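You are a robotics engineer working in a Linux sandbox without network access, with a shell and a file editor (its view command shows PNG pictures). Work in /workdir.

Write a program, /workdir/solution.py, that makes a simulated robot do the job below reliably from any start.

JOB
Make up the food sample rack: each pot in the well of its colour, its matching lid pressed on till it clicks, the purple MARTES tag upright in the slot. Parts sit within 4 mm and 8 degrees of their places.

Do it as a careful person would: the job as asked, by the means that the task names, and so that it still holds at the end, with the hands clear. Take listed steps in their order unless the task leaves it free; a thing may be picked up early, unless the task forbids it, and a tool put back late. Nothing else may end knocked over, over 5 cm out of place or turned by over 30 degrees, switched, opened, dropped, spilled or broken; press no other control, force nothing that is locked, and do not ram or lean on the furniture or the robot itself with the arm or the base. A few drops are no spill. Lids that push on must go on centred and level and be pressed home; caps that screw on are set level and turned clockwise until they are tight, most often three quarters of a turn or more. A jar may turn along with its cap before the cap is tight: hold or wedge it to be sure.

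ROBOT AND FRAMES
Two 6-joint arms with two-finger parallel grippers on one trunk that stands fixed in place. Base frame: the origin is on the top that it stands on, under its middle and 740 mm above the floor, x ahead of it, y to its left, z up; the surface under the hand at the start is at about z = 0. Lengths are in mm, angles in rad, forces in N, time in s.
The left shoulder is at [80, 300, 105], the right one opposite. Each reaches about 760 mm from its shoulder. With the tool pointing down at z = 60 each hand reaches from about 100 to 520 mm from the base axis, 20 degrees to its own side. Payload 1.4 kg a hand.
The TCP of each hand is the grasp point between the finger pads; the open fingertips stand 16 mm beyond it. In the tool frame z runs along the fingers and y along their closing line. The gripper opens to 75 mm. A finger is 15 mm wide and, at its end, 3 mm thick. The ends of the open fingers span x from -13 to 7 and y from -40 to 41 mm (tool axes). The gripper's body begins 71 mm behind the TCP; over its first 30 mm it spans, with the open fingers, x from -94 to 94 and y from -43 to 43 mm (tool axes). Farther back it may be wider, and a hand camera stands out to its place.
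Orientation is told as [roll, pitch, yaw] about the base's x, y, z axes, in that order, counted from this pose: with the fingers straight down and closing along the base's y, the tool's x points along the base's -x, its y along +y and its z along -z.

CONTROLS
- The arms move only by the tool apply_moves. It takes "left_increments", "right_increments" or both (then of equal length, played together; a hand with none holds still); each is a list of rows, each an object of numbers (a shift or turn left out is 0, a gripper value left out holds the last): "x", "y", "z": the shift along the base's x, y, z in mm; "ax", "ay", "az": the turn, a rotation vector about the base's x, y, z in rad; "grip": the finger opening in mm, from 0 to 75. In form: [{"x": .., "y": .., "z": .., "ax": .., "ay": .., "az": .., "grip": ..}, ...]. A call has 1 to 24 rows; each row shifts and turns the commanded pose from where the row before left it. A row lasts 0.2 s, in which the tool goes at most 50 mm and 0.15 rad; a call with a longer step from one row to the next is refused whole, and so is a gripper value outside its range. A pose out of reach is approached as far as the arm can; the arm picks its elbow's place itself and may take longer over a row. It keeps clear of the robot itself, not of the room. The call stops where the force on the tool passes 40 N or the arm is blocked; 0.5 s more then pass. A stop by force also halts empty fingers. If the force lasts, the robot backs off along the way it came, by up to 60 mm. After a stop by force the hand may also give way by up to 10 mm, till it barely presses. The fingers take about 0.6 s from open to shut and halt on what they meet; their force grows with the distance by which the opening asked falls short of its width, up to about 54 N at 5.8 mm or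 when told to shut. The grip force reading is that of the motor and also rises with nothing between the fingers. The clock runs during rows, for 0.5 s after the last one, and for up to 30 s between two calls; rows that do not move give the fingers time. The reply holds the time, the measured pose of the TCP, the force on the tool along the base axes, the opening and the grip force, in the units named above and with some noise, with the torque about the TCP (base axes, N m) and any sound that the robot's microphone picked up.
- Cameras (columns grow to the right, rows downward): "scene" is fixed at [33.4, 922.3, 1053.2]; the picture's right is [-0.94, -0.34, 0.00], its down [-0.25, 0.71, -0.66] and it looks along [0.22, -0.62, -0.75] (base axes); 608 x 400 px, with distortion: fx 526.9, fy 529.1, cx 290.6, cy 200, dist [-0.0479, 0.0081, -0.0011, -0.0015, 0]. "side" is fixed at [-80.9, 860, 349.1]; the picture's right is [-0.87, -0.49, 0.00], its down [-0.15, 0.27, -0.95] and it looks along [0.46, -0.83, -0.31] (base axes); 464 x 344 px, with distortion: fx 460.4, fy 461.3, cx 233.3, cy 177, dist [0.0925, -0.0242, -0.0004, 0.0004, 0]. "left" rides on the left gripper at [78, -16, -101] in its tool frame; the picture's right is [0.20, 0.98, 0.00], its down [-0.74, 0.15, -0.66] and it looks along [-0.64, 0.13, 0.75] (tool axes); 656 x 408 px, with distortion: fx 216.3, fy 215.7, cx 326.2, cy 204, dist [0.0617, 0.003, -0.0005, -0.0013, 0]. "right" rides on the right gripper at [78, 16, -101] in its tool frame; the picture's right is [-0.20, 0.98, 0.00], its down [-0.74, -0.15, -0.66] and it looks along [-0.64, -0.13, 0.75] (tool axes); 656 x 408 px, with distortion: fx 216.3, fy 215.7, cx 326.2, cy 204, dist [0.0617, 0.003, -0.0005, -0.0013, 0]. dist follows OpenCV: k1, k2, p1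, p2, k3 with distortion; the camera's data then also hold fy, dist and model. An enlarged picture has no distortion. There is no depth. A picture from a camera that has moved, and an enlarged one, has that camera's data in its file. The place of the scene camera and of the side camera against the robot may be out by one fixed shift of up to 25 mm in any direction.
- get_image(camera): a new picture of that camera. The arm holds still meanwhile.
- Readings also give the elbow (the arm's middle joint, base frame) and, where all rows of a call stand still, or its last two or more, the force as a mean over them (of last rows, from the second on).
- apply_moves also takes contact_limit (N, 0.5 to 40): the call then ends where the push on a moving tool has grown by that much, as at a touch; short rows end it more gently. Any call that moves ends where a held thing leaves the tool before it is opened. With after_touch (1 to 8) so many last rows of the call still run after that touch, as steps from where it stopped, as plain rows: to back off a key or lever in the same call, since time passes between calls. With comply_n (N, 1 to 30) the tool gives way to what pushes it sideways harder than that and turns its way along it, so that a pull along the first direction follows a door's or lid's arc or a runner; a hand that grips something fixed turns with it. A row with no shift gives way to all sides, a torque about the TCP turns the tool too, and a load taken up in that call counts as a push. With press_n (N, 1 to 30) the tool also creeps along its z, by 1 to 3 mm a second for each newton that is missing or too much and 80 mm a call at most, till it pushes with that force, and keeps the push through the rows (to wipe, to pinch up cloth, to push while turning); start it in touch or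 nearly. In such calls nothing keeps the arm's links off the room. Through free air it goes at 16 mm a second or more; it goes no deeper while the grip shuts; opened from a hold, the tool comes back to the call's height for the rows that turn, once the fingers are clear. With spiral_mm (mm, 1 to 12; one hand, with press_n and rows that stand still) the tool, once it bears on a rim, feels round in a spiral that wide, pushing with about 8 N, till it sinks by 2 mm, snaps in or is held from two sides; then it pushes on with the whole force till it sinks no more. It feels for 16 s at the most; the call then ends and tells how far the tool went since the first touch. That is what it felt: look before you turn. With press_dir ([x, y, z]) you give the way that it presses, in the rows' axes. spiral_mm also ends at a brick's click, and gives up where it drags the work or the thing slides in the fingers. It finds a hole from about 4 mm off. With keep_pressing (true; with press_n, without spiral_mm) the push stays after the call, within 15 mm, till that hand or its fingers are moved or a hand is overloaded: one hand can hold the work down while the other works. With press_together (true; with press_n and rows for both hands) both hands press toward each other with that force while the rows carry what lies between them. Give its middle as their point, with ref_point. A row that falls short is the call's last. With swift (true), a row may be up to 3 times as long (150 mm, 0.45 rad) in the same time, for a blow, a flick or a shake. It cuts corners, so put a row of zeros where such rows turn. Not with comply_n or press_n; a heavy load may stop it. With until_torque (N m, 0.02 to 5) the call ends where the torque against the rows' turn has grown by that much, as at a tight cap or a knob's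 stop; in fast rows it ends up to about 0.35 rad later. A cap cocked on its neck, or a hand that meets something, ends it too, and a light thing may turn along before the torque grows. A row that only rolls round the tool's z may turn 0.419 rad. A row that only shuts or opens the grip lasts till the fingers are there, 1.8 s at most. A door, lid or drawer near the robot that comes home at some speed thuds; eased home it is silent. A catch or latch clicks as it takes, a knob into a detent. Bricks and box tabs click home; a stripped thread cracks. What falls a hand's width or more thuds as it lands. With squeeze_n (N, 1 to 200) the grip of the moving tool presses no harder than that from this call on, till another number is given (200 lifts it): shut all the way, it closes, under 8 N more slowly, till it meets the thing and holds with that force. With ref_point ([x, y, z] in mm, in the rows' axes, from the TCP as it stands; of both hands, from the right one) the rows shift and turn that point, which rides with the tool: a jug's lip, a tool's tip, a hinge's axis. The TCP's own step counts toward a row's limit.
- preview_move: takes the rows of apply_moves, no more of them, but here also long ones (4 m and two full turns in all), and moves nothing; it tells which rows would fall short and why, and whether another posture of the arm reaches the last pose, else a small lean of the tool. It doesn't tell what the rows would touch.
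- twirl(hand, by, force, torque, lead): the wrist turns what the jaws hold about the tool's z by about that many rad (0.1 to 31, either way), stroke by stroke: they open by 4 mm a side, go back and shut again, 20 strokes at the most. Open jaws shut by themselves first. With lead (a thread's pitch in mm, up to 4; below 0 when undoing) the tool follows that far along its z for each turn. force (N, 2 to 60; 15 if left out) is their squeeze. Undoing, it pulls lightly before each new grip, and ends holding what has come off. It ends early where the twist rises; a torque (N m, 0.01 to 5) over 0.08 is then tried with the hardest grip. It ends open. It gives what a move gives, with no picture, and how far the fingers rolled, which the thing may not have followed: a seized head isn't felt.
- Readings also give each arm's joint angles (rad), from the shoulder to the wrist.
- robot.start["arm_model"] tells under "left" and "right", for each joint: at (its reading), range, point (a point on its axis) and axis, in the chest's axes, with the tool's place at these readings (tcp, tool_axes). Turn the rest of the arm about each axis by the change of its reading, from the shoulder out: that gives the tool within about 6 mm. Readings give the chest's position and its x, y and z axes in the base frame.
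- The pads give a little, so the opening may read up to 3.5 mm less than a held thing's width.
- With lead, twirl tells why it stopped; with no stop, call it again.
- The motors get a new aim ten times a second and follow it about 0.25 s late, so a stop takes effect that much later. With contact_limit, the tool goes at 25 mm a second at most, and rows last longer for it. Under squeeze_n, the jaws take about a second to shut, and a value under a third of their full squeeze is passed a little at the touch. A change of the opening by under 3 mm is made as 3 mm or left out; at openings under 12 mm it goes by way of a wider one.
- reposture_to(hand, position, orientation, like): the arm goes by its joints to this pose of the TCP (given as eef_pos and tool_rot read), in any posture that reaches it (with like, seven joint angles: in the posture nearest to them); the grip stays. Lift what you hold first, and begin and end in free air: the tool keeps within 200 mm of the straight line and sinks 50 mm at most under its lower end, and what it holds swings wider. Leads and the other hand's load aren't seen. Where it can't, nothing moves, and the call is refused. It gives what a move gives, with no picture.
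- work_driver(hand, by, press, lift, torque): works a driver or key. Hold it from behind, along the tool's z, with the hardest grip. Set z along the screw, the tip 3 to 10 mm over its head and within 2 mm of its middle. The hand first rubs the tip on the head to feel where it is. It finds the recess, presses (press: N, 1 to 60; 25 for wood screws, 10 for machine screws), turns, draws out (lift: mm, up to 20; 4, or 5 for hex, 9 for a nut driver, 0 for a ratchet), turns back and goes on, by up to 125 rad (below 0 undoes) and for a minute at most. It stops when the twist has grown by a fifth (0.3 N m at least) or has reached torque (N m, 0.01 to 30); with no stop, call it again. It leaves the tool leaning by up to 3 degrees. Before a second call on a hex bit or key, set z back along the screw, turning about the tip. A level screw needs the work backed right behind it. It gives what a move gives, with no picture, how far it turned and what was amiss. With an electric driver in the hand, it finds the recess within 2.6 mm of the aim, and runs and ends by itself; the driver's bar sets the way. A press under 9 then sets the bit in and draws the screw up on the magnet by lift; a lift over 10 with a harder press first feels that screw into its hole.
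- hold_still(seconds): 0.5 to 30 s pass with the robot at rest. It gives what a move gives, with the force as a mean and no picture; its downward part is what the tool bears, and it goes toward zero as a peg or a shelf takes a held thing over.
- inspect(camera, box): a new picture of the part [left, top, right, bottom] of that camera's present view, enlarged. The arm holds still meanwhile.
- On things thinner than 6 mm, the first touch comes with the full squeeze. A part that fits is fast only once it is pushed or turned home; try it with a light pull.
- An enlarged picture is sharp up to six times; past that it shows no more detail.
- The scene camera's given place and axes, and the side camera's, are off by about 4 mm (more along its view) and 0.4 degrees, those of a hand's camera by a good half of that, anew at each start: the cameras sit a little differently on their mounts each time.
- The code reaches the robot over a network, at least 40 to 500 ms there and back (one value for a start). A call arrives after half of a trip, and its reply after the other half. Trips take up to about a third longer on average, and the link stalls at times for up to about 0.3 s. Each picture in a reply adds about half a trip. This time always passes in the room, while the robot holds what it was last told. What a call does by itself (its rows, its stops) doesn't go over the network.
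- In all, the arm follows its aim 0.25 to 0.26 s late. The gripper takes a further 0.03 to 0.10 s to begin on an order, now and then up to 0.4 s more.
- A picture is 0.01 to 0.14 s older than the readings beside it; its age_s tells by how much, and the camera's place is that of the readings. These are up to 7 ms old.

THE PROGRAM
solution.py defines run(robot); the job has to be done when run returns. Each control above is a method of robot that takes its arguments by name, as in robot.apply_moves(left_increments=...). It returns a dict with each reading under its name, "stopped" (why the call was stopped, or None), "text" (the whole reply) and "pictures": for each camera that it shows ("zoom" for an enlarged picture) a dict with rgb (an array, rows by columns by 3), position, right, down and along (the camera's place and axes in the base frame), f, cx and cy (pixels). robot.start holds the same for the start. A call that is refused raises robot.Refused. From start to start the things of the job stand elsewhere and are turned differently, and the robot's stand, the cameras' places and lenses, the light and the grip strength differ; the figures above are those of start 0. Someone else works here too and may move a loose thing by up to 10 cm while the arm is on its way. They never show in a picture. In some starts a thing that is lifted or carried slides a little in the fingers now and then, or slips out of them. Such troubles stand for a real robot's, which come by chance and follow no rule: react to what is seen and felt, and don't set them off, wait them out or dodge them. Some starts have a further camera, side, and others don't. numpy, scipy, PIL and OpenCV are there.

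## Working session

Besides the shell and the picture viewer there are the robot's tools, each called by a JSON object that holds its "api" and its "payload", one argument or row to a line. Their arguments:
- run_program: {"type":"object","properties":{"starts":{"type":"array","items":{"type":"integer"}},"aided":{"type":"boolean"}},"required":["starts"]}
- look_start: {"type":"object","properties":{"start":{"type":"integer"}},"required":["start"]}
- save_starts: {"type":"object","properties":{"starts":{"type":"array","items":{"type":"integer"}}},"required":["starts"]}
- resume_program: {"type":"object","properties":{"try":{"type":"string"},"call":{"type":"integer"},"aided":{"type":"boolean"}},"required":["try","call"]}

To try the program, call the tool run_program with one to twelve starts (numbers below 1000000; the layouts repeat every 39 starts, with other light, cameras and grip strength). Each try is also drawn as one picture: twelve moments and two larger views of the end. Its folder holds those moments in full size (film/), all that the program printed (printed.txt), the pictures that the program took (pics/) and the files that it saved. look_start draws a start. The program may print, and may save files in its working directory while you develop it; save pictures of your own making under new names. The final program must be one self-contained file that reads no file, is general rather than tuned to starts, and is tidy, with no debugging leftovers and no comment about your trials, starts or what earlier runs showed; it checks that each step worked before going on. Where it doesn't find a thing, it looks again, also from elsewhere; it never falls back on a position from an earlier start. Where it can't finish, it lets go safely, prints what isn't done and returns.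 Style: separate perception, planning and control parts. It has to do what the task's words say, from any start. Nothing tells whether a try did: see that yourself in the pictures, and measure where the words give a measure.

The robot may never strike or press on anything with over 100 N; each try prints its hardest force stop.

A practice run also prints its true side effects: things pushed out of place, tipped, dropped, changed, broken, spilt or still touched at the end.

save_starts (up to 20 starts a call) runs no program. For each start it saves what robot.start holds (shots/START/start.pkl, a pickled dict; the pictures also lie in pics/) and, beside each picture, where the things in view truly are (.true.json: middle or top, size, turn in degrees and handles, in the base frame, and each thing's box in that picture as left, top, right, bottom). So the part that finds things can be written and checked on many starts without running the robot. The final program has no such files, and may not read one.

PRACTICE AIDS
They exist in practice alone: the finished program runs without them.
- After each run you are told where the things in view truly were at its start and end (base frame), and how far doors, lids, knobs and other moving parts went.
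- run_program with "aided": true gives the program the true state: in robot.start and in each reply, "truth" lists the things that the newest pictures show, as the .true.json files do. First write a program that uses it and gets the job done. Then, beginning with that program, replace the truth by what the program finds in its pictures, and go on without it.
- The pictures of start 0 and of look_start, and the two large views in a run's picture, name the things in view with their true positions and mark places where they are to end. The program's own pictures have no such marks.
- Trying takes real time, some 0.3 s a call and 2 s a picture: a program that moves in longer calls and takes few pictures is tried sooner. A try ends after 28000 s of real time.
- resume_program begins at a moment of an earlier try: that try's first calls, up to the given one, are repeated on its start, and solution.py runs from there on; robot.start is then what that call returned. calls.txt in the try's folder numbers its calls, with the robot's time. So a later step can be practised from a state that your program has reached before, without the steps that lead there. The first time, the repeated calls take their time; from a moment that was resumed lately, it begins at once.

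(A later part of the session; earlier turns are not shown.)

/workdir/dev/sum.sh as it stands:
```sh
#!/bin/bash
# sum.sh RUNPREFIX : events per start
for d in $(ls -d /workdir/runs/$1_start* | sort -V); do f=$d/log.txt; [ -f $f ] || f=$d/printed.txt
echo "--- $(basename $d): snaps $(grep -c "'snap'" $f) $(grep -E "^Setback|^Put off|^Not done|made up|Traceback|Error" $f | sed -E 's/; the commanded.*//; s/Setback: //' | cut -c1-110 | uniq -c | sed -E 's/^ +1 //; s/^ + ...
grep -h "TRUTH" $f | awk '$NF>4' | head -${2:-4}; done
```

{"api": "run_program", "payload": {
  "starts": [0,4,14,21,23,24,25,27,28,31,33,38],
  "aided": true
}}

```text
start 0: the program ran to its end; ended at 507 s after 408 calls; force stops 0; side effects: none; picture: runs/015_start0/film.png
truly, at the start (base frame, mm): sample rack middle [294.0, 60.0, 22.0], turned 16.0 degrees; lentil sample middle [220.0, 469.0, 29.0], turned -5.0 degrees; fish sample middle [301.0, 245.0, 29.0], turned -63.0 degrees; meat sample middle [405.0, 291.0, 29.0], turned 163.0 degrees; spinach sample middle [495.0, 335.0, 29.0], turned -18.0 degrees; custard sample middle [181.0, 258.0, 29.0], turned 94.0 degrees; tuesday tag middle [519.0, -50.0, 32.0], turned -84.0 degrees; sample lid middle [303.0, -136.0, 7.0], turned 17.0 degrees; sample lid middle [447.0, -151.0, 7.0], turned 150.0 degrees; sample lid middle [358.0, -226.0, 7.0], turned 96.0 degrees; sample lid middle [517.0, -276.0, 7.0], turned -42.0 degrees; sample lid middle [188.0, -195.0, 7.0], turned 145.0 degrees; monday tag middle [502.0, 119.0, 32.0], turned -84.0 degrees; thursday tag middle [511.0, 35.0, 32.0], turned -84.0 degrees; tag holder middle [511.0, 35.0, 12.0], turned -84.0 degrees; pot box middle [730.0, -480.0, 65.0],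 turned -98.0 degrees
truly, at the end (base frame, mm): sample rack middle [294.0, 61.0, 22.0], turned 16.0 degrees; lentil sample middle [206.0, 77.0, 37.0], turned -106.0 degrees; fish sample middle [284.0, 100.0, 37.0], turned -92.0 degrees; meat sample middle [359.0, 120.0, 37.0], turned 134.0 degrees; spinach sample middle [228.0, 0.0, 37.0], turned -82.0 degrees; custard sample middle [306.0, 23.0, 37.0], turned 50.0 degrees; tuesday tag middle [382.0, 45.0, 52.0], turned 17.0 degrees; sample lid middle [206.0, 77.0, 62.0], turned 52.0 degrees; sample lid middle [284.0, 100.0, 62.0], turned -171.0 degrees; sample lid middle [359.0, 120.0, 62.0], turned 107.0 degrees; sample lid middle [228.0, 0.0, 62.0], turned 15.0 degrees; sample lid middle [306.0, 23.0, 62.0], turned 175.0 degrees

start 4: the program ran to its end; ended at 554 s after 369 calls; force stops 0; side effects: none; picture: runs/015_start4/film.png
truly, at the start (base frame, mm): sample rack middle [292.0, 12.0, 22.0], turned 175.0 degrees; lentil sample middle [466.0, 433.0, 29.0], turned -73.0 degrees; fish sample middle [245.0, 311.0, 29.0], turned -17.0 degrees; meat sample middle [416.0, 256.0, 29.0], turned -82.0 degrees; spinach sample middle [437.0, 343.0, 29.0], turned -102.0 degrees; custard sample middle [229.0, 221.0, 29.0], turned 115.0 degrees; tuesday tag middle [500.0, -38.0, 32.0], turned -102.0 degrees; sample lid middle [254.0, -191.0, 7.0], turned 42.0 degrees; sample lid middle [488.0, -142.0, 7.0], turned 4.0 degrees; sample lid middle [450.0, -372.0, 7.0], turned 66.0 degrees; sample lid middle [546.0, -262.0, 7.0], turned -102.0 degrees; sample lid middle [290.0, -314.0, 7.0], turned 58.0 degrees; monday tag middle [534.0, 129.0, 32.0], turned -102.0 degrees; thursday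 tag middle [517.0, 45.0, 32.0], turned -102.0 degrees; tag holder middle [517.0, 45.0, 12.0], turned -102.0 degrees; pot box middle [730.0, -480.0, 65.0], turned -98.0 degrees
truly, at the end (base frame, mm): sample rack middle [292.0, 12.0, 22.0], turned 175.0 degrees; lentil sample middle [368.0, -34.0, 37.0], turned -127.0 degrees; fish sample middle [288.0, -27.0, 37.0], turned -56.0 degrees; meat sample middle [209.0, -20.0, 37.0], turned -154.0 degrees; spinach sample middle [376.0, 46.0, 37.0], turned -162.0 degrees; custard sample middle [295.0, 53.0, 37.0], turned 125.0 degrees; tuesday tag middle [216.0, 59.0, 52.0], turned -5.0 degrees; sample lid middle [368.0, -34.0, 62.0], turned 69.0 degrees; sample lid middle [288.0, -27.0, 62.0], turned 49.0 degrees; sample lid middle [209.0, -20.0, 62.0], turned 125.0 degrees; sample lid middle [376.0, 46.0, 62.0], turned -59.0 degrees; sample lid middle [295.0, 53.0, 63.0], turned 118.0 degrees

start 14: the program ran to its end; ended at 559 s after 352 calls; force stops 0; side effects: none; picture: runs/015_start14/film.png
truly, at the start (base frame, mm): sample rack middle [261.0, 30.0, 22.0], turned 97.0 degrees; lentil sample middle [388.0, 246.0, 29.0], turned -17.0 degrees; fish sample middle [177.0, 218.0, 29.0], turned 157.0 degrees; meat sample middle [188.0, 448.0, 29.0], turned -15.0 degrees; spinach sample middle [283.0, 247.0, 29.0], turned -104.0 degrees; custard sample middle [278.0, 424.0, 29.0], turned 5.0 degrees; tuesday tag middle [474.0, -82.0, 32.0], turned -86.0 degrees; sample lid middle [125.0, -161.0, 7.0], turned 53.0 degrees; sample lid middle [226.0, -217.0, 7.0], turned -111.0 degrees; sample lid middle [407.0, -406.0, 7.0], turned -32.0 degrees; sample lid middle [466.0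, -244.0, 7.0], turned 139.0 degrees; sample lid middle [313.0, -233.0, 7.0], turned 163.0 degrees; monday tag middle [463.0, 88.0, 32.0], turned -86.0 degrees; thursday tag middle [468.0, 3.0, 32.0], turned -86.0 degrees; tag holder middle [468.0, 3.0, 12.0], turned -86.0 degrees; pot box middle [680.0, -530.0, 65.0], turned -98.0 degrees
truly, at the end (base frame, mm): sample rack middle [261.0, 30.0, 22.0], turned 97.0 degrees; lentil sample middle [232.0, -54.0, 37.0], turned -72.0 degrees; fish sample middle [222.0, 25.0, 37.0], turned 102.0 degrees; meat sample middle [212.0, 105.0, 37.0], turned -118.0 degrees; spinach sample middle [311.0, -43.0, 37.0], turned -144.0 degrees; custard sample middle [301.0, 36.0, 37.0], turned -73.0 degrees; tuesday tag middle [290.0, 114.0, 52.0], turned -83.0 degrees; sample lid middle [232.0, -54.0, 62.0], turned 63.0 degrees; sample lid middle [222.0, 25.0, 62.0], turned -74.0 degrees; sample lid middle [212.0, 105.0, 62.0], turned 39.0 degrees; sample lid middle [311.0, -43.0, 62.0], turned 177.0 degrees; sample lid middle [301.0, 36.0, 63.0], turned -157.0 degrees

start 21: the program ran to its end; ended at 493 s after 335 calls; force stops 0; side effects: none; picture: runs/015_start21/film.png
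truly, at the start (base frame, mm): sample rack middle [207.0, 59.0, 22.0], turned 114.0 degrees; lentil sample middle [183.0, 267.0, 29.0], turned 180.0 degrees; fish sample middle [406.0, 220.0, 29.0], turned -129.0 degrees; meat sample middle [375.0, 359.0, 29.0], turned -140.0 degrees; spinach sample middle [286.0, 332.0, 29.0], turned 83.0 degrees; custard sample middle [509.0, 328.0, 29.0], turned -156.0 degrees; tuesday tag middle [491.0, 36.0, 32.0], turned -96.0 degrees; sample lid middle [384.0, -86.0, 7.0], turned 105.0 degrees; sample lid middle [333.0, -215.0, 7.0], turned -14.0 degrees; sample lid middle [417.0, -246.0, 7.0], turned -88.0 degrees; sample lid middle [109.0, -141.0, 7.0], turned -67.0 degrees; sample lid middle [396.0, 105.0, 7.0], turned 27.0 degrees; monday tag middle [509.0, 205.0, 32.0], turned -96.0 degrees; thursday tag middle [500.0, 121.0, 32.0], turned -96.0 degrees; tag holder middle [500.0, 121.0, 12.0], turned -96.0 degrees; leaflet middle [715.0, 182.0, 133.0], turned -91.0 degrees
truly, at the end (base frame, mm): sample rack middle [208.0, 59.0, 22.0], turned 114.0 degrees; lentil sample middle [205.0, -30.0, 37.0], turned 98.0 degrees; fish sample middle [172.0, 43.0, 37.0], turned 178.0 degrees; meat sample middle [139.0, 116.0, 37.0], turned 144.0 degrees; spinach sample middle [278.0, 4.0, 37.0], turned 7.0 degrees; custard sample middle [244.0, 76.0, 37.0], turned 135.0 degrees; tuesday tag middle [211.0, 149.0, 52.0], turned -66.0 degrees; sample lid middle [205.0, -30.0, 63.0], turned 134.0 degrees; sample lid middle [172.0, 43.0, 62.0], turned 42.0 degrees; sample lid middle [139.0, 117.0, 63.0], turned -17.0 degrees; sample lid middle [278.0, 4.0, 62.0], turned -70.0 degrees; sample lid middle [244.0, 76.0, 62.0],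 turned 22.0 degrees

start 23: the program ran to its end; ended at 513 s after 375 calls; force stops 0; side effects: none; picture: runs/015_start23/film.png
truly, at the start (base frame, mm): sample rack middle [306.0, 37.0, 22.0], turned 6.0 degrees; lentil sample middle [321.0, 222.0, 29.0], turned -16.0 degrees; fish sample middle [215.0, 182.0, 29.0], turned -177.0 degrees; meat sample middle [501.0, 175.0, 29.0], turned -56.0 degrees; spinach sample middle [355.0, 363.0, 29.0], turned -168.0 degrees; custard sample middle [455.0, 284.0, 29.0], turned -93.0 degrees; tuesday tag middle [502.0, -186.0, 32.0], turned -90.0 degrees; sample lid middle [321.0, -285.0, 7.0], turned 100.0 degrees; sample lid middle [572.0, -341.0, 7.0], turned 80.0 degrees; sample lid middle [219.0, -146.0, 7.0], turned 54.0 degrees; sample lid middle [325.0, -173.0, 7.0], turned -14.0 degrees; sample lid middle [287.0, -427.0, 7.0], turned 59.0 degrees; thursday tag middle [502.0, -101.0, 32.0], turned -90.0 degrees; tag holder middle [502.0, -101.0, 12.0], turned -90.0 degrees; monday tag middle [502.0, -16.0, 32.0], turned -90.0 degrees; leaflet middle [673.0, 14.0, 133.0], turned -98.0 degrees
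truly, at the end (base frame, mm): sample rack middle [306.0, 37.0, 22.0], turned 6.0 degrees; lentil sample middle [221.0, 69.0, 37.0], turned -55.0 degrees; fish sample middle [303.0, 77.0, 37.0], turned 179.0 degrees; meat sample middle [382.0, 85.0, 37.0], turned -75.0 degrees; spinach sample middle [231.0, -10.0, 37.0], turned 117.0 degrees; custard sample middle [311.0, -3.0, 37.0], turned -127.0 degrees; tuesday tag middle [390.0, 6.0, 52.0], turned 6.0 degrees; sample lid middle [221.0, 69.0, 62.0], turned 165.0 degrees; sample lid middle [303.0, 77.0, 63.0], turned 144.0 degrees; sample lid middle [382.0, 85.0, 62.0], turned 90.0 degrees; sample lid middle [231.0, -10.0, 62.0], turned 21.0 degrees; sample lid middle [311.0, -3.0, 62.0], turned 142.0 degrees

start 24: the program ran to its end; ended at 443 s after 341 calls; force stops 0; side effects: none; picture: runs/015_start24/film.png
truly, at the start (base frame, mm): sample rack middle [175.0, -80.0, 22.0], turned 103.0 degrees; lentil sample middle [401.0, 176.0, 29.0], turned 84.0 degrees; fish sample middle [590.0, 57.0, 29.0], turned 63.0 degrees; meat sample middle [426.0, 291.0, 29.0], turned 130.0 degrees; spinach sample middle [227.0, 237.0, 29.0], turned 111.0 degrees; custard sample middle [503.0, 33.0, 29.0], turned -119.0 degrees; tuesday tag middle [492.0, -292.0, 32.0], turned -92.0 degrees; sample lid middle [367.0, -99.0, 7.0], turned 38.0 degrees; sample lid middle [233.0, -370.0, 7.0], turned -133.0 degrees; sample lid middle [401.0, -250.0, 7.0], turned -150.0 degrees; sample lid middle [427.0, -436.0, 7.0], turned -98.0 degrees; sample lid middle [349.0, -347.0, 7.0], turned -72.0 degrees; thursday tag middle [494.0, -207.0, 32.0], turned -92.0 degrees; tag holder middle [494.0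, -207.0, 12.0], turned -92.0 degrees; monday tag middle [496.0, -122.0, 32.0], turned -92.0 degrees; leaflet middle [681.0, -223.0, 133.0], turned -92.0 degrees
truly, at the end (base frame, mm): sample rack middle [175.0, -80.0, 22.0], turned 103.0 degrees; lentil sample middle [154.0, -168.0, 37.0], turned 27.0 degrees; fish sample middle [135.0, -88.0, 37.0], turned 10.0 degrees; meat sample middle [117.0, -10.0, 37.0], turned 54.0 degrees; spinach sample middle [232.0, -148.0, 37.0], turned 18.0 degrees; custard sample middle [213.0, -71.0, 37.0], turned -155.0 degrees; tuesday tag middle [196.0, 7.0, 52.0], turned -77.0 degrees; sample lid middle [154.0, -168.0, 62.0], turned 44.0 degrees; sample lid middle [135.0, -88.0, 62.0], turned -42.0 degrees; sample lid middle [117.0, -10.0, 62.0], turned -79.0 degrees; sample lid middle [232.0, -148.0, 63.0], turned -53.0 degrees; sample lid middle [213.0, -71.0, 62.0], turned -7.0 degrees

start 25: the program ran to its end; ended at 1003 s after 612 calls; force stops 0; side effects: none; picture: runs/015_start25/film.png
truly, at the start (base frame, mm): sample rack middle [320.0, 48.0, 22.0], turned -167.0 degrees; lentil sample middle [578.0, 367.0, 29.0], turned -74.0 degrees; fish sample middle [198.0, 267.0, 29.0], turned 101.0 degrees; meat sample middle [450.0, 208.0, 29.0], turned 92.0 degrees; spinach sample middle [361.0, 240.0, 29.0], turned 72.0 degrees; custard sample middle [550.0, 275.0, 29.0], turned -164.0 degrees; tuesday tag middle [534.0, -35.0, 32.0], turned -86.0 degrees; sample lid middle [121.0, -70.0, 7.0], turned -132.0 degrees; sample lid middle [347.0, -201.0, 7.0], turned 38.0 degrees; sample lid middle [194.0, -220.0, 7.0], turned 37.0 degrees; sample lid middle [504.0, -257.0, 7.0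], turned 20.0 degrees; sample lid middle [525.0, -136.0, 7.0], turned 37.0 degrees; monday tag middle [523.0, 134.0, 32.0], turned -86.0 degrees; thursday tag middle [528.0, 49.0, 32.0], turned -86.0 degrees; tag holder middle [528.0, 49.0, 12.0], turned -86.0 degrees; leaflet middle [700.0, -58.0, 133.0], turned -95.0 degrees
truly, at the end (base frame, mm): sample rack middle [320.0, 48.0, 22.0], turned -167.0 degrees; lentil sample middle [407.0, 25.0, 37.0], turned -119.0 degrees; fish sample middle [329.0, 10.0, 37.0], turned 22.0 degrees; meat sample middle [250.0, -8.0, 37.0], turned 18.0 degrees; spinach sample middle [382.0, 97.0, 44.0], turned 26.0 degrees; custard sample middle [312.0, 88.0, 37.0], turned 174.0 degrees; tuesday tag middle [233.0, 69.0, 52.0], turned 13.0 degrees; sample lid middle [407.0, 25.0, 62.0], turned -76.0 degrees; sample lid middle [329.0, 10.0, 62.0], turned 84.0 degrees; sample lid middle [250.0, -8.0, 62.0], turned 79.0 degrees; sample lid middle [368.0, 80.0, 57.0], turned 62.0 degrees; sample lid middle [312.0, 88.0, 62.0], turned 90.0 degrees

start 27: the program ran to its end; ended at 545 s after 443 calls; force stops 0; side effects: none; picture: runs/015_start27/film.png
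truly, at the start (base frame, mm): sample rack middle [238.0, 162.0, 22.0], turned -89.0 degrees; lentil sample middle [462.0, 275.0, 29.0], turned 146.0 degrees; fish sample middle [213.0, 370.0, 29.0], turned -6.0 degrees; meat sample middle [24.0, 446.0, 29.0], turned -144.0 degrees; spinach sample middle [258.0, 500.0, 29.0], turned 92.0 degrees; custard sample middle [439.0, 440.0, 29.0], turned -7.0 degrees; tuesday tag middle [365.0, 200.0, 32.0], turned -89.0 degrees; sample lid middle [241.0, -37.0, 7.0], turned -111.0 degrees; sample lid middle [101.0, -32.0, 7.0], turned 99.0 degrees; sample lid middle [249.0, -174.0, 7.0], turned -170.0 degrees; sample lid middle [456.0, 8.0, 7.0], turned 48.0 degrees; sample lid middle [141.0, -205.0, 7.0], turned 50.0 degrees; thursday tag middle [364.0, 285.0, 32.0], turned -89.0 degrees; tag holder middle [364.0, 285.0, 12.0], turned -89.0 degrees; monday tag middle [363.0, 370.0, 32.0], turned -89.0 degrees; pot box middle [630.0, -380.0, 65.0], turned -98.0 degrees
truly, at the end (base frame, mm): sample rack middle [238.0, 162.0, 22.0], turned -89.0 degrees; lentil sample middle [278.0, 243.0, 37.0], turned 134.0 degrees; fish sample middle [279.0, 162.0, 37.0], turned -77.0 degrees; meat sample middle [280.0, 83.0, 37.0], turned 38.0 degrees; spinach sample middle [198.0, 241.0, 37.0], turned 39.0 degrees; custard sample middle [198.0, 161.0, 37.0], turned -72.0 degrees; tuesday tag middle [199.0, 82.0, 52.0], turned -89.0 degrees; sample lid middle [278.0, 243.0, 62.0], turned -64.0 degrees; sample lid middle [279.0, 162.0, 62.0], turned 135.0 degrees; sample lid middle [280.0, 83.0, 62.0], turned -142.0 degrees; sample lid middle [198.0, 242.0, 63.0], turned 89.0 degrees; sample lid middle [198.0, 161.0, 62.0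], turned 156.0 degrees; monday tag middle [362.0, 370.0, 32.0], turned -89.0 degrees; thursday tag middle [363.0, 285.0, 32.0], turned -89.0 degrees; tag holder middle [363.0, 285.0, 12.0], turned -89.0 degrees

start 28: the program ran to its end; ended at 560 s after 375 calls; force stops 0; side effects: none; picture: runs/015_start28/film.png
truly, at the start (base frame, mm): sample rack middle [288.0, 150.0, 22.0], turned 88.0 degrees; lentil sample middle [237.0, 509.0, 29.0], turned -25.0 degrees; fish sample middle [73.0, 442.0, 29.0], turned 156.0 degrees; meat sample middle [214.0, 402.0, 29.0], turned -85.0 degrees; spinach sample middle [435.0, 356.0, 29.0], turned -141.0 degrees; custard sample middle [331.0, 485.0, 29.0], turned -74.0 degrees; tuesday tag middle [431.0, 34.0, 32.0], turned -86.0 degrees; sample lid middle [428.0, -78.0, 7.0], turned 149.0 degrees; sample lid middle [134.0, -8.0, 7.0], turned -107.0 degrees; sample lid middle [148.0, -115.0, 7.0], turned -164.0 degrees; sample lid middle [331.0, -197.0, 7.0], turned 80.0 degrees; sample lid middle [320.0, -109.0, 7.0], turned -103.0 degrees; monday tag middle [420.0, 203.0, 32.0], turned -86.0 degrees; thursday tag middle [426.0, 119.0, 32.0], turned -86.0 degrees; tag holder middle [426.0, 119.0, 12.0], turned -86.0 degrees; leaflet middle [620.0, 152.0, 133.0], turned -83.0 degrees
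truly, at the end (base frame, mm): sample rack middle [288.0, 150.0, 22.0], turned 88.0 degrees; lentil sample middle [247.0, 72.0, 37.0], turned -126.0 degrees; fish sample middle [248.0, 151.0, 37.0], turned -14.0 degrees; meat sample middle [250.0, 231.0, 37.0], turned -125.0 degrees; spinach sample middle [327.0, 70.0, 37.0], turned 170.0 degrees; custard sample middle [328.0, 149.0, 37.0], turned -164.0 degrees; tuesday tag middle [331.0, 229.0, 52.0], turned -92.0 degrees; sample lid middle [247.0, 72.0, 62.0], turned -178.0 degrees; sample lid middle [248.0, 151.0, 62.0], turned -99.0 degrees; sample lid middle [250.0, 231.0, 63.0], turned -90.0 degrees; sample lid middle [327.0, 70.0, 62.0], turned 114.0 degrees; sample lid middle [328.0, 149.0, 62.0], turned -89.0 degrees; monday tag middle [420.0, 203.0, 32.0], turned -86.0 degrees

start 31: the program ran to its end; ended at 863 s after 758 calls; force stops 0; side effects: none; picture: runs/015_start31/film.png
truly, at the start (base frame, mm): sample rack middle [301.0, -172.0, 22.0], turned 42.0 degrees; lentil sample middle [80.0, 95.0, 29.0], turned 39.0 degrees; fish sample middle [264.0, 71.0, 29.0], turned 174.0 degrees; meat sample middle [453.0, 125.0, 29.0], turned 166.0 degrees; spinach sample middle [365.0, 152.0, 29.0], turned -66.0 degrees; custard sample middle [546.0, 148.0, 29.0], turned 146.0 degrees; tuesday tag middle [501.0, -214.0, 32.0], turned -106.0 degrees; sample lid middle [100.0, -446.0, 7.0], turned -4.0 degrees; sample lid middle [499.0, -561.0, 7.0], turned -7.0 degrees; sample lid middle [534.0, -326.0, 7.0], turned -42.0 degrees; sample lid middle [618.0, -454.0, 7.0], turned -124.0 degrees; sample lid middle [386.0, -386.0, 7.0], turned 8.0 degrees; thursday tag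 middle [525.0, -133.0, 32.0], turned -106.0 degrees; tag holder middle [525.0, -133.0, 12.0], turned -106.0 degrees; monday tag middle [549.0, -51.0, 32.0], turned -106.0 degrees; steel pan middle [730.0, 380.0, 33.0], turned -87.0 degrees
truly, at the end (base frame, mm): sample rack middle [301.0, -172.0, 22.0], turned 42.0 degrees; lentil sample middle [216.0, -195.0, 37.0], turned -29.0 degrees; fish sample middle [275.0, -142.0, 37.0], turned 149.0 degrees; meat sample middle [334.0, -88.0, 37.0], turned 136.0 degrees; spinach sample middle [268.0, -254.0, 37.0], turned -125.0 degrees; custard sample middle [327.0, -200.0, 37.0], turned 87.0 degrees; tuesday tag middle [388.0, -148.0, 52.0], turned -138.0 degrees; sample lid middle [216.0, -195.0, 63.0], turned 126.0 degrees; sample lid middle [275.0, -142.0, 63.0], turned 88.0 degrees; sample lid middle [334.0, -88.0, 62.0], turned -4.0 degrees; sample lid middle [618.0, -454.0, 7.0], turned -124.0 degrees; sample lid middle [327.0, -200.0, 62.0], turned 27.0 degrees

start 33: the program ran to its end; ended at 542 s after 482 calls; force stops 0; side effects: none; picture: runs/015_start33/film.png
truly, at the start (base frame, mm): sample rack middle [224.0, -93.0, 22.0], turned 173.0 degrees; lentil sample middle [296.0, 247.0, 29.0], turned 138.0 degrees; fish sample middle [572.0, 50.0, 29.0], turned -130.0 degrees; meat sample middle [405.0, -121.0, 29.0], turned 10.0 degrees; spinach sample middle [347.0, 127.0, 29.0], turned 81.0 degrees; custard sample middle [392.0, 49.0, 29.0], turned -176.0 degrees; tuesday tag middle [540.0, -241.0, 32.0], turned -93.0 degrees; sample lid middle [342.0, -257.0, 7.0], turned -4.0 degrees; sample lid middle [147.0, -380.0, 7.0], turned -147.0 degrees; sample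 lid middle [477.0, -339.0, 7.0], turned -54.0 degrees; sample lid middle [449.0, -460.0, 7.0], turned 46.0 degrees; sample lid middle [239.0, -383.0, 7.0], turned -116.0 degrees; thursday tag middle [544.0, -156.0, 32.0], turned -93.0 degrees; tag holder middle [544.0, -156.0, 12.0], turned -93.0 degrees; monday tag middle [549.0, -71.0, 32.0], turned -93.0 degrees; leaflet middle [700.0, -270.0, 133.0], turned -93.0 degrees
truly, at the end (base frame, mm): sample rack middle [224.0, -93.0, 22.0], turned 173.0 degrees; lentil sample middle [298.0, -142.0, 37.0], turned 86.0 degrees; fish sample middle [220.0, -133.0, 37.0], turned -172.0 degrees; meat sample middle [140.0, -124.0, 37.0], turned 67.0 degrees; spinach sample middle [308.0, -63.0, 37.0], turned 55.0 degrees; custard sample middle [228.0, -54.0, 37.0], turned 170.0 degrees; tuesday tag middle [149.0, -44.0, 52.0], turned -6.0 degrees; sample lid middle [298.0, -142.0, 62.0], turned 37.0 degrees; sample lid middle [147.0, -380.0, 7.0], turned -147.0 degrees; sample lid middle [140.0, -124.0, 62.0], turned 21.0 degrees; sample lid middle [308.0, -63.0, 62.0], turned 115.0 degrees; sample lid middle [228.0, -54.0, 62.0], turned -46.0 degrees

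start 38: the program ran to its end; ended at 595 s after 463 calls; force stops 0; side effects: none; picture: runs/015_start38/film.png
truly, at the start (base frame, mm): sample rack middle [326.0, 204.0, 22.0], turned 1.0 degrees; lentil sample middle [342.0, 419.0, 29.0], turned -54.0 degrees; fish sample middle [410.0, 598.0, 29.0], turned 93.0 degrees; meat sample middle [476.0, 476.0, 29.0], turned 175.0 degrees; spinach sample middle [234.0, 396.0, 29.0], turned 180.0 degrees; custard sample middle [189.0, 596.0, 29.0], turned -41.0 degrees; tuesday tag middle [508.0, 106.0, 32.0], turned -94.0 degrees; sample lid middle [233.0, -131.0, 7.0], turned -179.0 degrees; sample lid middle [308.0, 31.0, 7.0], turned -140.0 degrees; sample lid middle [81.0, 118.0, 7.0], turned -95.0 degrees; sample lid middle [448.0, -8.0, 7.0], turned -68.0 degrees; sample lid middle [498.0, -122.0, 7.0], turned -112.0 degrees; monday tag middle [521.0, 276.0, 32.0], turned -94.0 degrees; thursday tag middle [515.0, 191.0, 32.0], turned -94.0 degrees; tag holder middle [515.0, 191.0, 12.0], turned -94.0 degrees; leaflet middle [690.0, 235.0, 133.0], turned -82.0 degrees
truly, at the end (base frame, mm): sample rack middle [326.0, 204.0, 22.0], turned 1.0 degrees; lentil sample middle [245.0, 242.0, 37.0], turned -93.0 degrees; fish sample middle [326.0, 244.0, 37.0], turned 41.0 degrees; meat sample middle [405.0, 245.0, 37.0], turned 143.0 degrees; spinach sample middle [246.0, 164.0, 37.0], turned 115.0 degrees; custard sample middle [327.0, 163.0, 37.0], turned -101.0 degrees; tuesday tag middle [406.0, 165.0, 52.0], turned -179.0 degrees; sample lid middle [245.0, 242.0, 62.0], turned -108.0 degrees; sample lid middle [327.0, 244.0, 63.0], turned -105.0 degrees; sample lid middle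 [405.0, 245.0, 62.0], turned -52.0 degrees; sample lid middle [247.0, 164.0, 63.0], turned -34.0 degrees; sample lid middle [327.0, 164.0, 63.0], turned -48.0 degrees; monday tag middle [521.0, 276.0, 32.0], turned -94.0 degrees
```

```bash
cd /workdir && dev/sum.sh 015 6
```

```text
--- 015_start0: snaps 5 the red lid doesn't go in.|The rack is made up.|
    TRUTH sample lid [361.0, 123.0, 68.0] yaw 135.0 tilt 8
    TRUTH sample lid [361.0, 124.0, 67.0] yaw 135.0 tilt 10
    TRUTH sample lid [360.0, 122.0, 78.0] yaw 135.0 tilt 11
    TRUTH sample lid [359.0, 122.0, 76.0] yaw 135.0 tilt 12
    TRUTH sample lid [359.0, 123.0, 67.0] yaw 135.0 tilt 11
    TRUTH sample lid [361.0, 126.0, 67.0] yaw 135.0 tilt 9
--- 015_start4: snaps 5 the orange pot has been moved.|The rack is made up.|
--- 015_start14: snaps 5 The rack is made up.|
--- 015_start21: snaps 5 The rack is made up.|
--- 015_start23: snaps 5 The rack is made up.|
--- 015_start24: snaps 5 The rack is made up.|
--- 015_start25: snaps 4 the green lid isn't where it was.|3 Put off: the green lid can't be found.|Not done: the green lid.|
    TRUTH sample lid [397.0, 113.0, 71.0] yaw 72.0 tilt 49
    TRUTH sample lid [399.0, 116.0, 67.0] yaw 72.0 tilt 48
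    TRUTH sample lid [402.0, 118.0, 64.0] yaw 72.0 tilt 48
    TRUTH sample lid [403.0, 119.0, 62.0] yaw 72.0 tilt 47
    TRUTH spinach sample [382.0, 97.0, 44.0] yaw 26.0 tilt 58
    TRUTH sample lid [368.0, 80.0, 57.0] yaw 62.0 tilt 58
--- 015_start27: snaps 5 The rack is made up.|
--- 015_start28: snaps 5 The rack is made up.|
--- 015_start31: snaps 4 30 the green lid isn't where it was.|Not done: the green lid.|
    TRUTH sample lid [276.0, -141.0, 67.0] yaw 58.0 tilt 10
    TRUTH sample lid [274.0, -143.0, 79.0] yaw 58.0 tilt 11
    TRUTH sample lid [272.0, -143.0, 78.0] yaw 58.0 tilt 11
    TRUTH fish sample [276.0, -141.0, 39.0] yaw 149.0 tilt 5
    TRUTH sample lid [278.0, -139.0, 67.0] yaw 58.0 tilt 10
    TRUTH fish sample [277.0, -140.0, 40.0] yaw 149.0 tilt 8
--- 015_start33: snaps 4 the blue pot isn't where it was.|stopped in row 6 (left hand): the held thing left the tool|the orange lid has been moved.|3 Put off: there is no way to bring the blue lid to its place.|Not done: the blue lid.|
--- 015_start38: snaps 5 the orange lid doesn't go in.|The rack is made up.|
    TRUTH sample lid [247.0, 241.0, 69.0] yaw -129.0 tilt 8
    TRUTH sample lid [248.0, 241.0, 67.0] yaw -129.0 tilt 13
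    TRUTH sample lid [246.0, 242.0, 80.0] yaw -128.0 tilt 14
    TRUTH sample lid [246.0, 242.0, 78.0] yaw -128.0 tilt 13
    TRUTH sample lid [248.0, 242.0, 70.0] yaw -123.0 tilt 6
    TRUTH sample lid [246.0, 242.0, 92.0] yaw -123.0 tilt 6
```

```bash
cd /workdir && awk '/===== the green lid/{c++} c==1||c==2' runs/015_start25/log.txt | cut -c1-210 | head -70
```

```text
===== the green lid
  #276 preview []
  #277 t361 r n12 d[ 254.4 -252.5    5.1]   -> [ 501.  -258.4  116.1] F[-1.3 -0.5 -0.5] w74.8 g0.0  
 v74 r lgr:98 lye:98 tpu:97  play [-10   2  -5 -15   8  -1]
  #279 t363 r n5 d[  0.1   1.5 -67. ]   -> [ 504.  -255.5   50.2] F[0.9 0.3 0.5] w74.8 g0.0  
  #280 t364 r n1 d[-2.3 -1.1 -0.9]   -> [ 500.5 -256.9   46.8] F[6.4 0.6 1.3] w74.8 g0.0  
 v75 r lgr:98 lye:98  play [-17   4  -3  -9   6   0]
  #282 t365 r n4 d[  0.7   0.7 -25.3]   -> [ 501.  -256.3   27. ] F[-0.4  0.2  1.7] w74.8 g0.1  
  #283 t366 r n1 d[ 0.2  0.  -4.4]   -> [ 500.5 -256.2   22.1] F[-0.4 -0.2 -0.2] w74.8 g0.0  
 v76 r lgr:94 lye:100  play [-15   0  -3  -1   1   1]
  #285 t368 r n2 d[0 0 0] [0.0] {'squeeze_n': 35} -> [ 500.7 -256.3   19.8] F[-0.4  0.2  0.1] w54.6 g31.6  
    TRUTH sample lid [387.0, 106.0, 95.0] yaw 66.0 tilt 0
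  #286 t373 r n19 d[-116.8  360.7   88.8]   -> [383.4 104.4 111.1] F[0.  0.3 0.3] w54.6 g31.5  
 v77 r rwh:97 por:86 pgr:77 pye:80 lor:100 lgr:95 tpu:97 tpi:88 tte:100  HELD [ 2.   0.1 19.5] [ 0.6 -0.8] play [ 2 -2 -1  1 -5 -3]
    TRUTH sample lid [387.0, 105.0, 75.0] yaw 66.0 tilt 1
  #288 t374 r n2 d[  2.3  -0.7 -16.9]   -> [384.4 103.5  91.2] F[ 1.5  1.2 -0.3] w54.6 g31.5  
  #289 t375 r n1 d[1.  0.2 2.4]   -> [385.3 104.   90.9] F[-1.9 -1.6 -1. ] w54.6 g31.3  
    TRUTH sample lid [388.0, 105.0, 77.0] yaw 66.0 tilt 1
  #290 t376 r n1 d[ 0.3 -0.2  2.6]   -> [385.8 103.4  93.3] F[2.5 3.7 0. ] w54.6 g31.5  
 v78 r rwh:96 por:85 pgr:77 pye:81 lor:100 lgr:95 tpu:100 tpi:92  HELD [ 1.9  0.1 19.5] [-0.2  0.1] play [11 -1 -1  0 -5 -4]
    TRUTH sample lid [390.0, 106.0, 63.0] yaw 66.0 tilt 0
  #292 t378 r n6 d[  0.    0.  -18.2]   -> [387.1 104.   79.1] F[0.6 1.6 2.7] w54.6 g31.7  
    TRUTH sample lid [390.0, 106.0, 65.0] yaw 66.0 tilt 0
  #293 t379 r n2 d[0. 0. 2.]   -> [386.7 103.8  80.5] F[-1.3 -1.3  0. ] w54.6 g31.2  
  #294 t380 r n2 d[0 0 0] [67.6]  -> [387.2 104.2  81.7] F[-1.1 -1.8 -1. ] w67.7 g0.0  
  #295 t381 r n3 d[-2.3 -3.4 34.1]   -> [383.7 101.3 116.5] F[-1.8 -2.5 -1.7] w67.7 g0.1  
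  #296 t382 r n2 d[0 0 0] [75.0]  -> [383.7 101.3 114.4] F[0.8 1.5 0.6] w74.6 g0.1  
 v79 r rwh:97 por:83 pgr:77 pye:73 lor:100 lgr:100 tpu:100 tpi:94 tte:84  play [ 1 -1 -2 -3 -1 -4]
rel goal [0.4 1.3 0.3] 0.3
===== the green lid
  #298 t388 r n2 d[0 0 0] [0.0] {'squeeze_n': 10} -> [383.4 101.2 114.8] F[-1.1 -1.  -0.3] w0.0 g0.0  
  #299 t390 r n4 d[  3.    3.1 -16.4]   -> [387.2 105.1  94.4] F[4.  6.8 2.8] w0.0 g0.1  
 v80 r rwh:94 pgr:72 pye:89 lor:97 lgr:96 tpu:100 tpi:93 tte:96  play [14  6  5 -2  0  0]
  #301 t391 r n2 d[ 0.  -1.7  5.7]   -> [387.2 103.2 101. ] F[-0.1 -0.5 -0.8] w0.0 g0.0  
  #302 t392 r n4 d[ 0.  0. -9.]   -> [387.5 102.2  92.1] F[0.7 0.7 0.1] w0.0 g0.1  
  #303 t394 r n4 d[ 0.  0. -9.]   -> [387.9 102.6  91.5] F[2.4 1.7 3. ] w0.0 g0.0  
  #304 t395 r n4 d[ 0.  0. -9.]   -> [387.6 102.9  90.8] F[1.4 2.1 6.4] w0.0 g0.0  
  #305 t397 r n4 d[ 0.  0. -9.]   -> [387.4 103.1  90.3] F[-0.1  0.8  8.4] w0.0 g0.0  
  #306 t398 r n4 d[ 0.  0. -9.]   -> [388.  103.1  89.7] F[-1.2 -2.1 11.6] w0.0 g0.1  
  #307 t400 r n4 d[ 0.  0. -9.]   -> [389.3 105.1  89.4] F[-1.3 -1.6 11.9] w0.0 g0.1  
    TRUTH spinach sample [390.0, 106.0, 38.0] yaw 38.0 tilt 2
    TRUTH sample lid [391.0, 107.0, 64.0] yaw 67.0 tilt 2
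  #308 t401 r n4 d[ 0.  0. -9.]   -> [393.4 109.5  89.2] F[-1.8 -3.4 12.3] w0.0 g0.1  
    TRUTH spinach sample [388.0, 103.0, 37.0] yaw 37.0 tilt 0
    TRUTH sample lid [397.0, 113.0, 71.0] yaw 72.0 tilt 49
  #309 t403 r n4 d[ 0.  0. -9.]   -> [411.3 129.   70.8] F[1.6 2.8 5. ] w0.0 g0.0  
    TRUTH sample lid [399.0, 116.0, 67.0] yaw 72.0 tilt 48
  #310 t404 r n4 d[ 0.  0. -9.]   -> [413.4 131.2  67.5] F[2.3 4.1 4.7] w0.0 g0.1  
    TRUTH sample lid [402.0, 118.0, 64.0] yaw 72.0 tilt 48
  #311 t406 r n4 d[ 0.  0. -9.]   -> [415.3 133.4  64.1] F[1.8 3.4 7.2] w0.0 g0.1  
    TRUTH sample lid [403.0, 119.0, 62.0] yaw 72.0 tilt 47
  #312 t407 r n4 d[ 0.  0. -9.]   -> [415.8 135.   62.1] F[3.1 2.8 8.8] w0.0 g0.1  
    TRUTH sample lid [329.0, 11.0, 63.0] yaw 84.0 tilt 1
  #313 t408 r n4 d[ 0.  0. -9.]   -> [415.9 135.2  61.5] F[ 1.9  2.  12.1] w0.0 g0.1  
    TRUTH spinach sample [382.0, 97.0, 44.0] yaw 26.0 tilt 58
    TRUTH sample lid [368.0, 80.0, 57.0] yaw 62.0 tilt 58
  #314 t411 r n10 d[  0.   0. 123.]   -> [389.1 101.9 121.1] F[-1.7 -0.9 -0.4] w0.0 g0.3  
  #315 t413 r n2 d[0 0 0] [75.0]  -> [389.  102.1 120.1] F[ 1.  -0.1  0.1] w75.0 g0.1  
rel goal [0.3 0.7 0.8] 0.5
```

View /workdir/runs/015_start25/film.png

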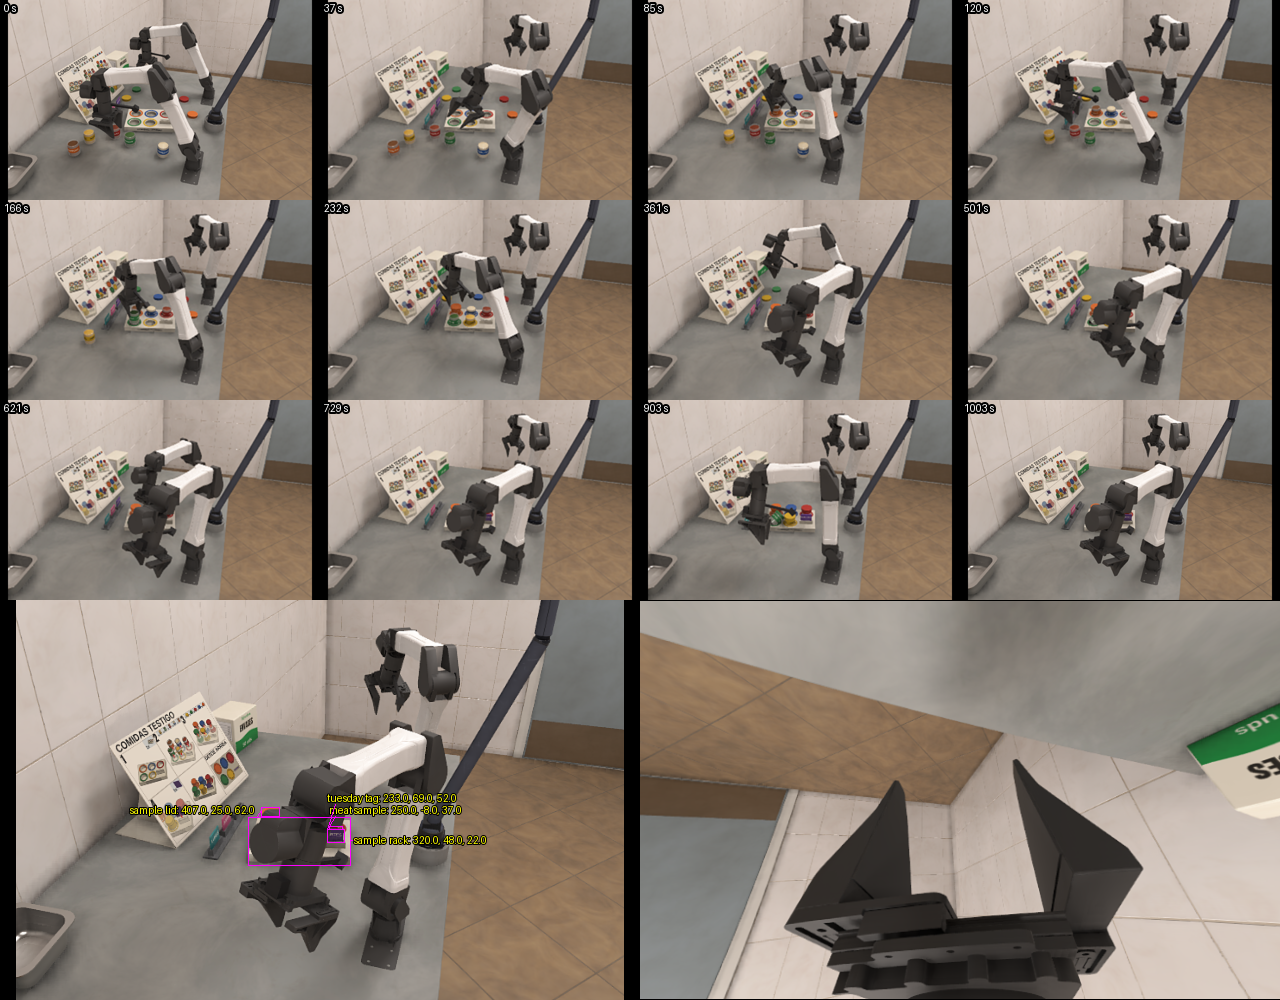

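```bash
cd /workdir && awk '/===== the green lid/{c++} c>=1&&c<=3' runs/015_start31/log.txt | cut -c1-210 | head -40; echo; awk '/===== the blue lid/{c++} c>=1&&c<=2' runs/015_start33/log.txt | cut -c1-250 | head -20
```

```text
===== the green lid
  #297 preview []
  #298 t421 r n16 d[ 269.4 -357.6   -3.5]   -> [ 608.  -451.6  108.2] F[ 6.  -1.6  2.8] w75.0 g0.0  
 v80 r lgr:96  play [-12  -7  -5  -1   3  -1]
  #300 t423 r n5 d[  5.9   2.  -70.9]   -> [ 608.5 -449.3   30.5] F[-9.3  2.1 -1.3] w75.0 g0.1  
  #301 t424 r n1 d[ 4.3 -0.2  5.5]   -> [ 618.4 -450.7   40. ] F[-11.    2.5  -2.3] w75.0 g0.0  
  #302 t425 r n1 d[-3.6  0.9 -2.1]   -> [ 616.2 -449.3   36.7] F[11.3 -3.8  1. ] w75.0 g0.0  
  #303 t425 r n1 d[-1.9 -0.2  0.5]   -> [ 613.2 -449.5   34.8] F[ 2.3 -1.7 -0.9] w75.0 g0.0  
 v81 r lgr:100  play [-10  13  11   5   1   0]
  #305 t427 r n4 d[  1.9  -0.8 -21.6]   -> [ 615.6 -450.3   18.6] F[ 0.5 -0.7  0. ] w75.0 g0.2  
  #306 t428 r n1 d[-0.4  0.  -4.3]   -> [ 616.1 -450.3   16.2] F[0.7 0.2 0.9] w75.0 g0.1  
  #307 t429 r n1 d[-0.8  0.  -2.4]   -> [ 614.1 -451.3   12.2] F[-9.9  3.3 -0.8] w75.0 g0.0  
  #308 t430 r n1 d[0.8 0.8 0.8]   -> [ 614.9 -450.1   13.6] F[-1.9 -0.2 -0.5] w75.0 g0.0  
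 v82 r lgr:49!  play [0 0 0 0 0 0]
Setback: the green lid isn't where it was.
  #310 t432 r n2 d[0 0 0] [75.0]  -> [ 614.9 -450.1   13.5] F[-2.7  1.4  0.5] w75.0 g0.0  
  #311 t433 r n3 d[-0.2  0.2 34. ]   -> [ 614.  -449.8   38.8] F[-0.1  0.5 -0.7] w75.0 g0.1  
  #312 t434 r n2 d[0 0 0] [75.0]  -> [ 614.  -449.8   38.9] F[ 0.5 -0.3 -0.4] w75.0 g0.3  
 v83 r lgr:100  play [-6  9  9  8  0  0]
===== the green lid
  #314 preview []
  #315 t436 r n4 d[-3.7  1.1 69.6]   -> [ 612.2 -449.3  119.7] F[ 6.1 -1.3  2. ] w75.0 g0.0  
 v84 r lgr:100  play [-1  0 -1 -1  0  0]
  #317 t439 r n6 d[ -3.4   0.6 -90.5]   -> [ 598.8 -445.7   24. ] F[-5.1  1.2 -1.6] w75.0 g0.4  
  #318 t440 r n1 d[ 6.9 -2.1  3.6]   -> [ 613.5 -450.8   28.6] F[ 9.4 -2.2  1. ] w75.0 g0.0  
  #319 t440 r n1 d[-3.8  1.7  0.5]   -> [ 610.4 -448.5   26.9] F[-0.7  0.  -1.5] w75.0 g0.0  
  #320 t441 r n1 d[-1.3 -0.2  1.8]   -> [ 608.8 -448.5   26.5] F[ 4.2 -0.9  0. ] w75.0 g0.1  
 v85 r lgr:89  play [0 0 1 1 0 0]
  #322 t443 r n3 d[  6.1  -2.2 -13.4]   -> [ 616.1 -450.5   18. ] F[ 6.9 -1.9  0.5] w75.0 g0.1  
  #323 t444 r n1 d[-1.  -0.1 -4. ]   -> [ 614.8 -450.5   12.8] F[-0.7 -1.   0.1] w75.0 g0.1  
 v86 r lgr:44!  play [0 0 0 0 0 0]
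Setback: the green lid isn't where it was.
  #325 t446 r n2 d[0 0 0] [75.0]  -> [ 614.7 -450.6   13. ] F[ 0.6 -0.6  0.9] w75.0 g0.1  
  #326 t447 r n3 d[-0.3  0.3 34. ]   -> [ 614.1 -450.9   41.3] F[ 7.9 -2.3  0.4] w75.0 g0.0  
  #327 t448 r n2 d[0 0 0] [75.0]  -> [ 614.  -450.5   40.9] F[ 1.4  0.  -0.5] w75.0 g0.1  
 v87 r lgr:98  play [0 0 1 2 0 0]
===== the green lid
  #329 preview []
  #330 t450 r n4 d[-3.9  1.7 67.5]   -> [ 611.7 -448.8  115.9] F[ 5.  -2.5  2.2] w75.0 g0.0  
 v88 r lgr:98  play [-4 -1  1  5  0  0]

===== the blue lid
  #226 preview ["row 12 (row 12: the arm would meet the robot's body; short by 43.0 mm and 0.0 rad; another posture of the arm reaches the last pose)"]
  #227 preview ["row 11, 12, 13 (row 11: the arm would meet the robot's body; short by 6.0 mm and 0.0 rad; another posture of the arm reaches the last pose)"]
  #228 preview ["row 12, 13, 14 (row 12: the arm would meet the robot's body; short by 4.0 mm and 0.0 rad; another posture of the arm reaches the last pose)"]
  #229 preview ["row 12, 13, 14, 15 (row 12: the arm would meet the robot's body; short by 9.0 mm and 0.0 rad; another posture of the arm reaches the last pose)"]
  #230 preview ["row 10, 11, 12 (row 10: the arm would meet the robot's body; short by 11.0 mm and 0.0 rad; another posture of the arm reaches the last pose)"]
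  #231 preview ["row 11, 12, 13 (row 11: the arm would meet the robot's body; short by 9.0 mm and 0.0 rad; another posture of the arm reaches the last pose)"]
  #232 preview ["row 10, 11, 12 (row 10: the arm would meet the robot's body; short by 10.0 mm and 0.0 rad; another posture of the arm reaches the last pose)"]
  #233 preview ["row 11, 12, 13 (row 11: the arm would meet the robot's body; short by 10.0 mm and 0.0 rad; another posture of the arm reaches the last pose)"]
  #234 preview ["row 11, 12 (row 11: the arm would meet the robot's body; short by 46.0 mm and 0.0 rad; another posture of the arm reaches the last pose)"]
  #235 preview ["row 11, 12 (row 11: the arm would meet the robot's body; short by 46.0 mm and 0.0 rad; another posture of the arm reaches the last pose)"]
  #236 preview ["row 10, 11, 12 (row 10: the arm would meet the robot's body; short by 8.0 mm and 0.0 rad; another posture of the arm reaches the last pose)"]
  #237 preview ["row 11, 12 (row 11: the arm would meet the robot's body; short by 46.0 mm and 0.0 rad; another posture of the arm reaches the last pose)"]
  #238 preview ["row 11, 12 (row 11: the arm would meet the robot's body; short by 46.0 mm and 0.0 rad; another posture of the arm reaches the last pose)"]
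  #239 preview ["row 10, 11, 12 (row 10: the arm would meet the robot's body; short by 8.0 mm and 0.0 rad; another posture of the arm reaches the last pose)"]
  #240 preview ["row 11, 12 (row 11: the arm would meet the robot's body; short by 46.0 mm and 0.0 rad; another posture of the arm reaches the last pose)"]
  #241 preview ["row 11, 12 (row 11: the arm would meet the robot's body; short by 46.0 mm and 0.0 rad; another posture of the arm reaches the last pose)"]
  #242 preview ["row 10, 11, 12 (row 10: the arm would meet the robot's body; short by 8.0 mm and 0.0 rad; another posture of the arm reaches the last pose)"]
  #243 preview ["row 10, 11, 12 (row 10: the arm would meet the robot's body; short by 46.0 mm and 0.0 rad; another posture of the arm reaches the last pose)"]
  #244 preview ["row 11, 12 (row 11: the arm would meet the robot's body; short by 46.0 mm and 0.0 rad; another posture of the arm reaches the last pose)"]
```

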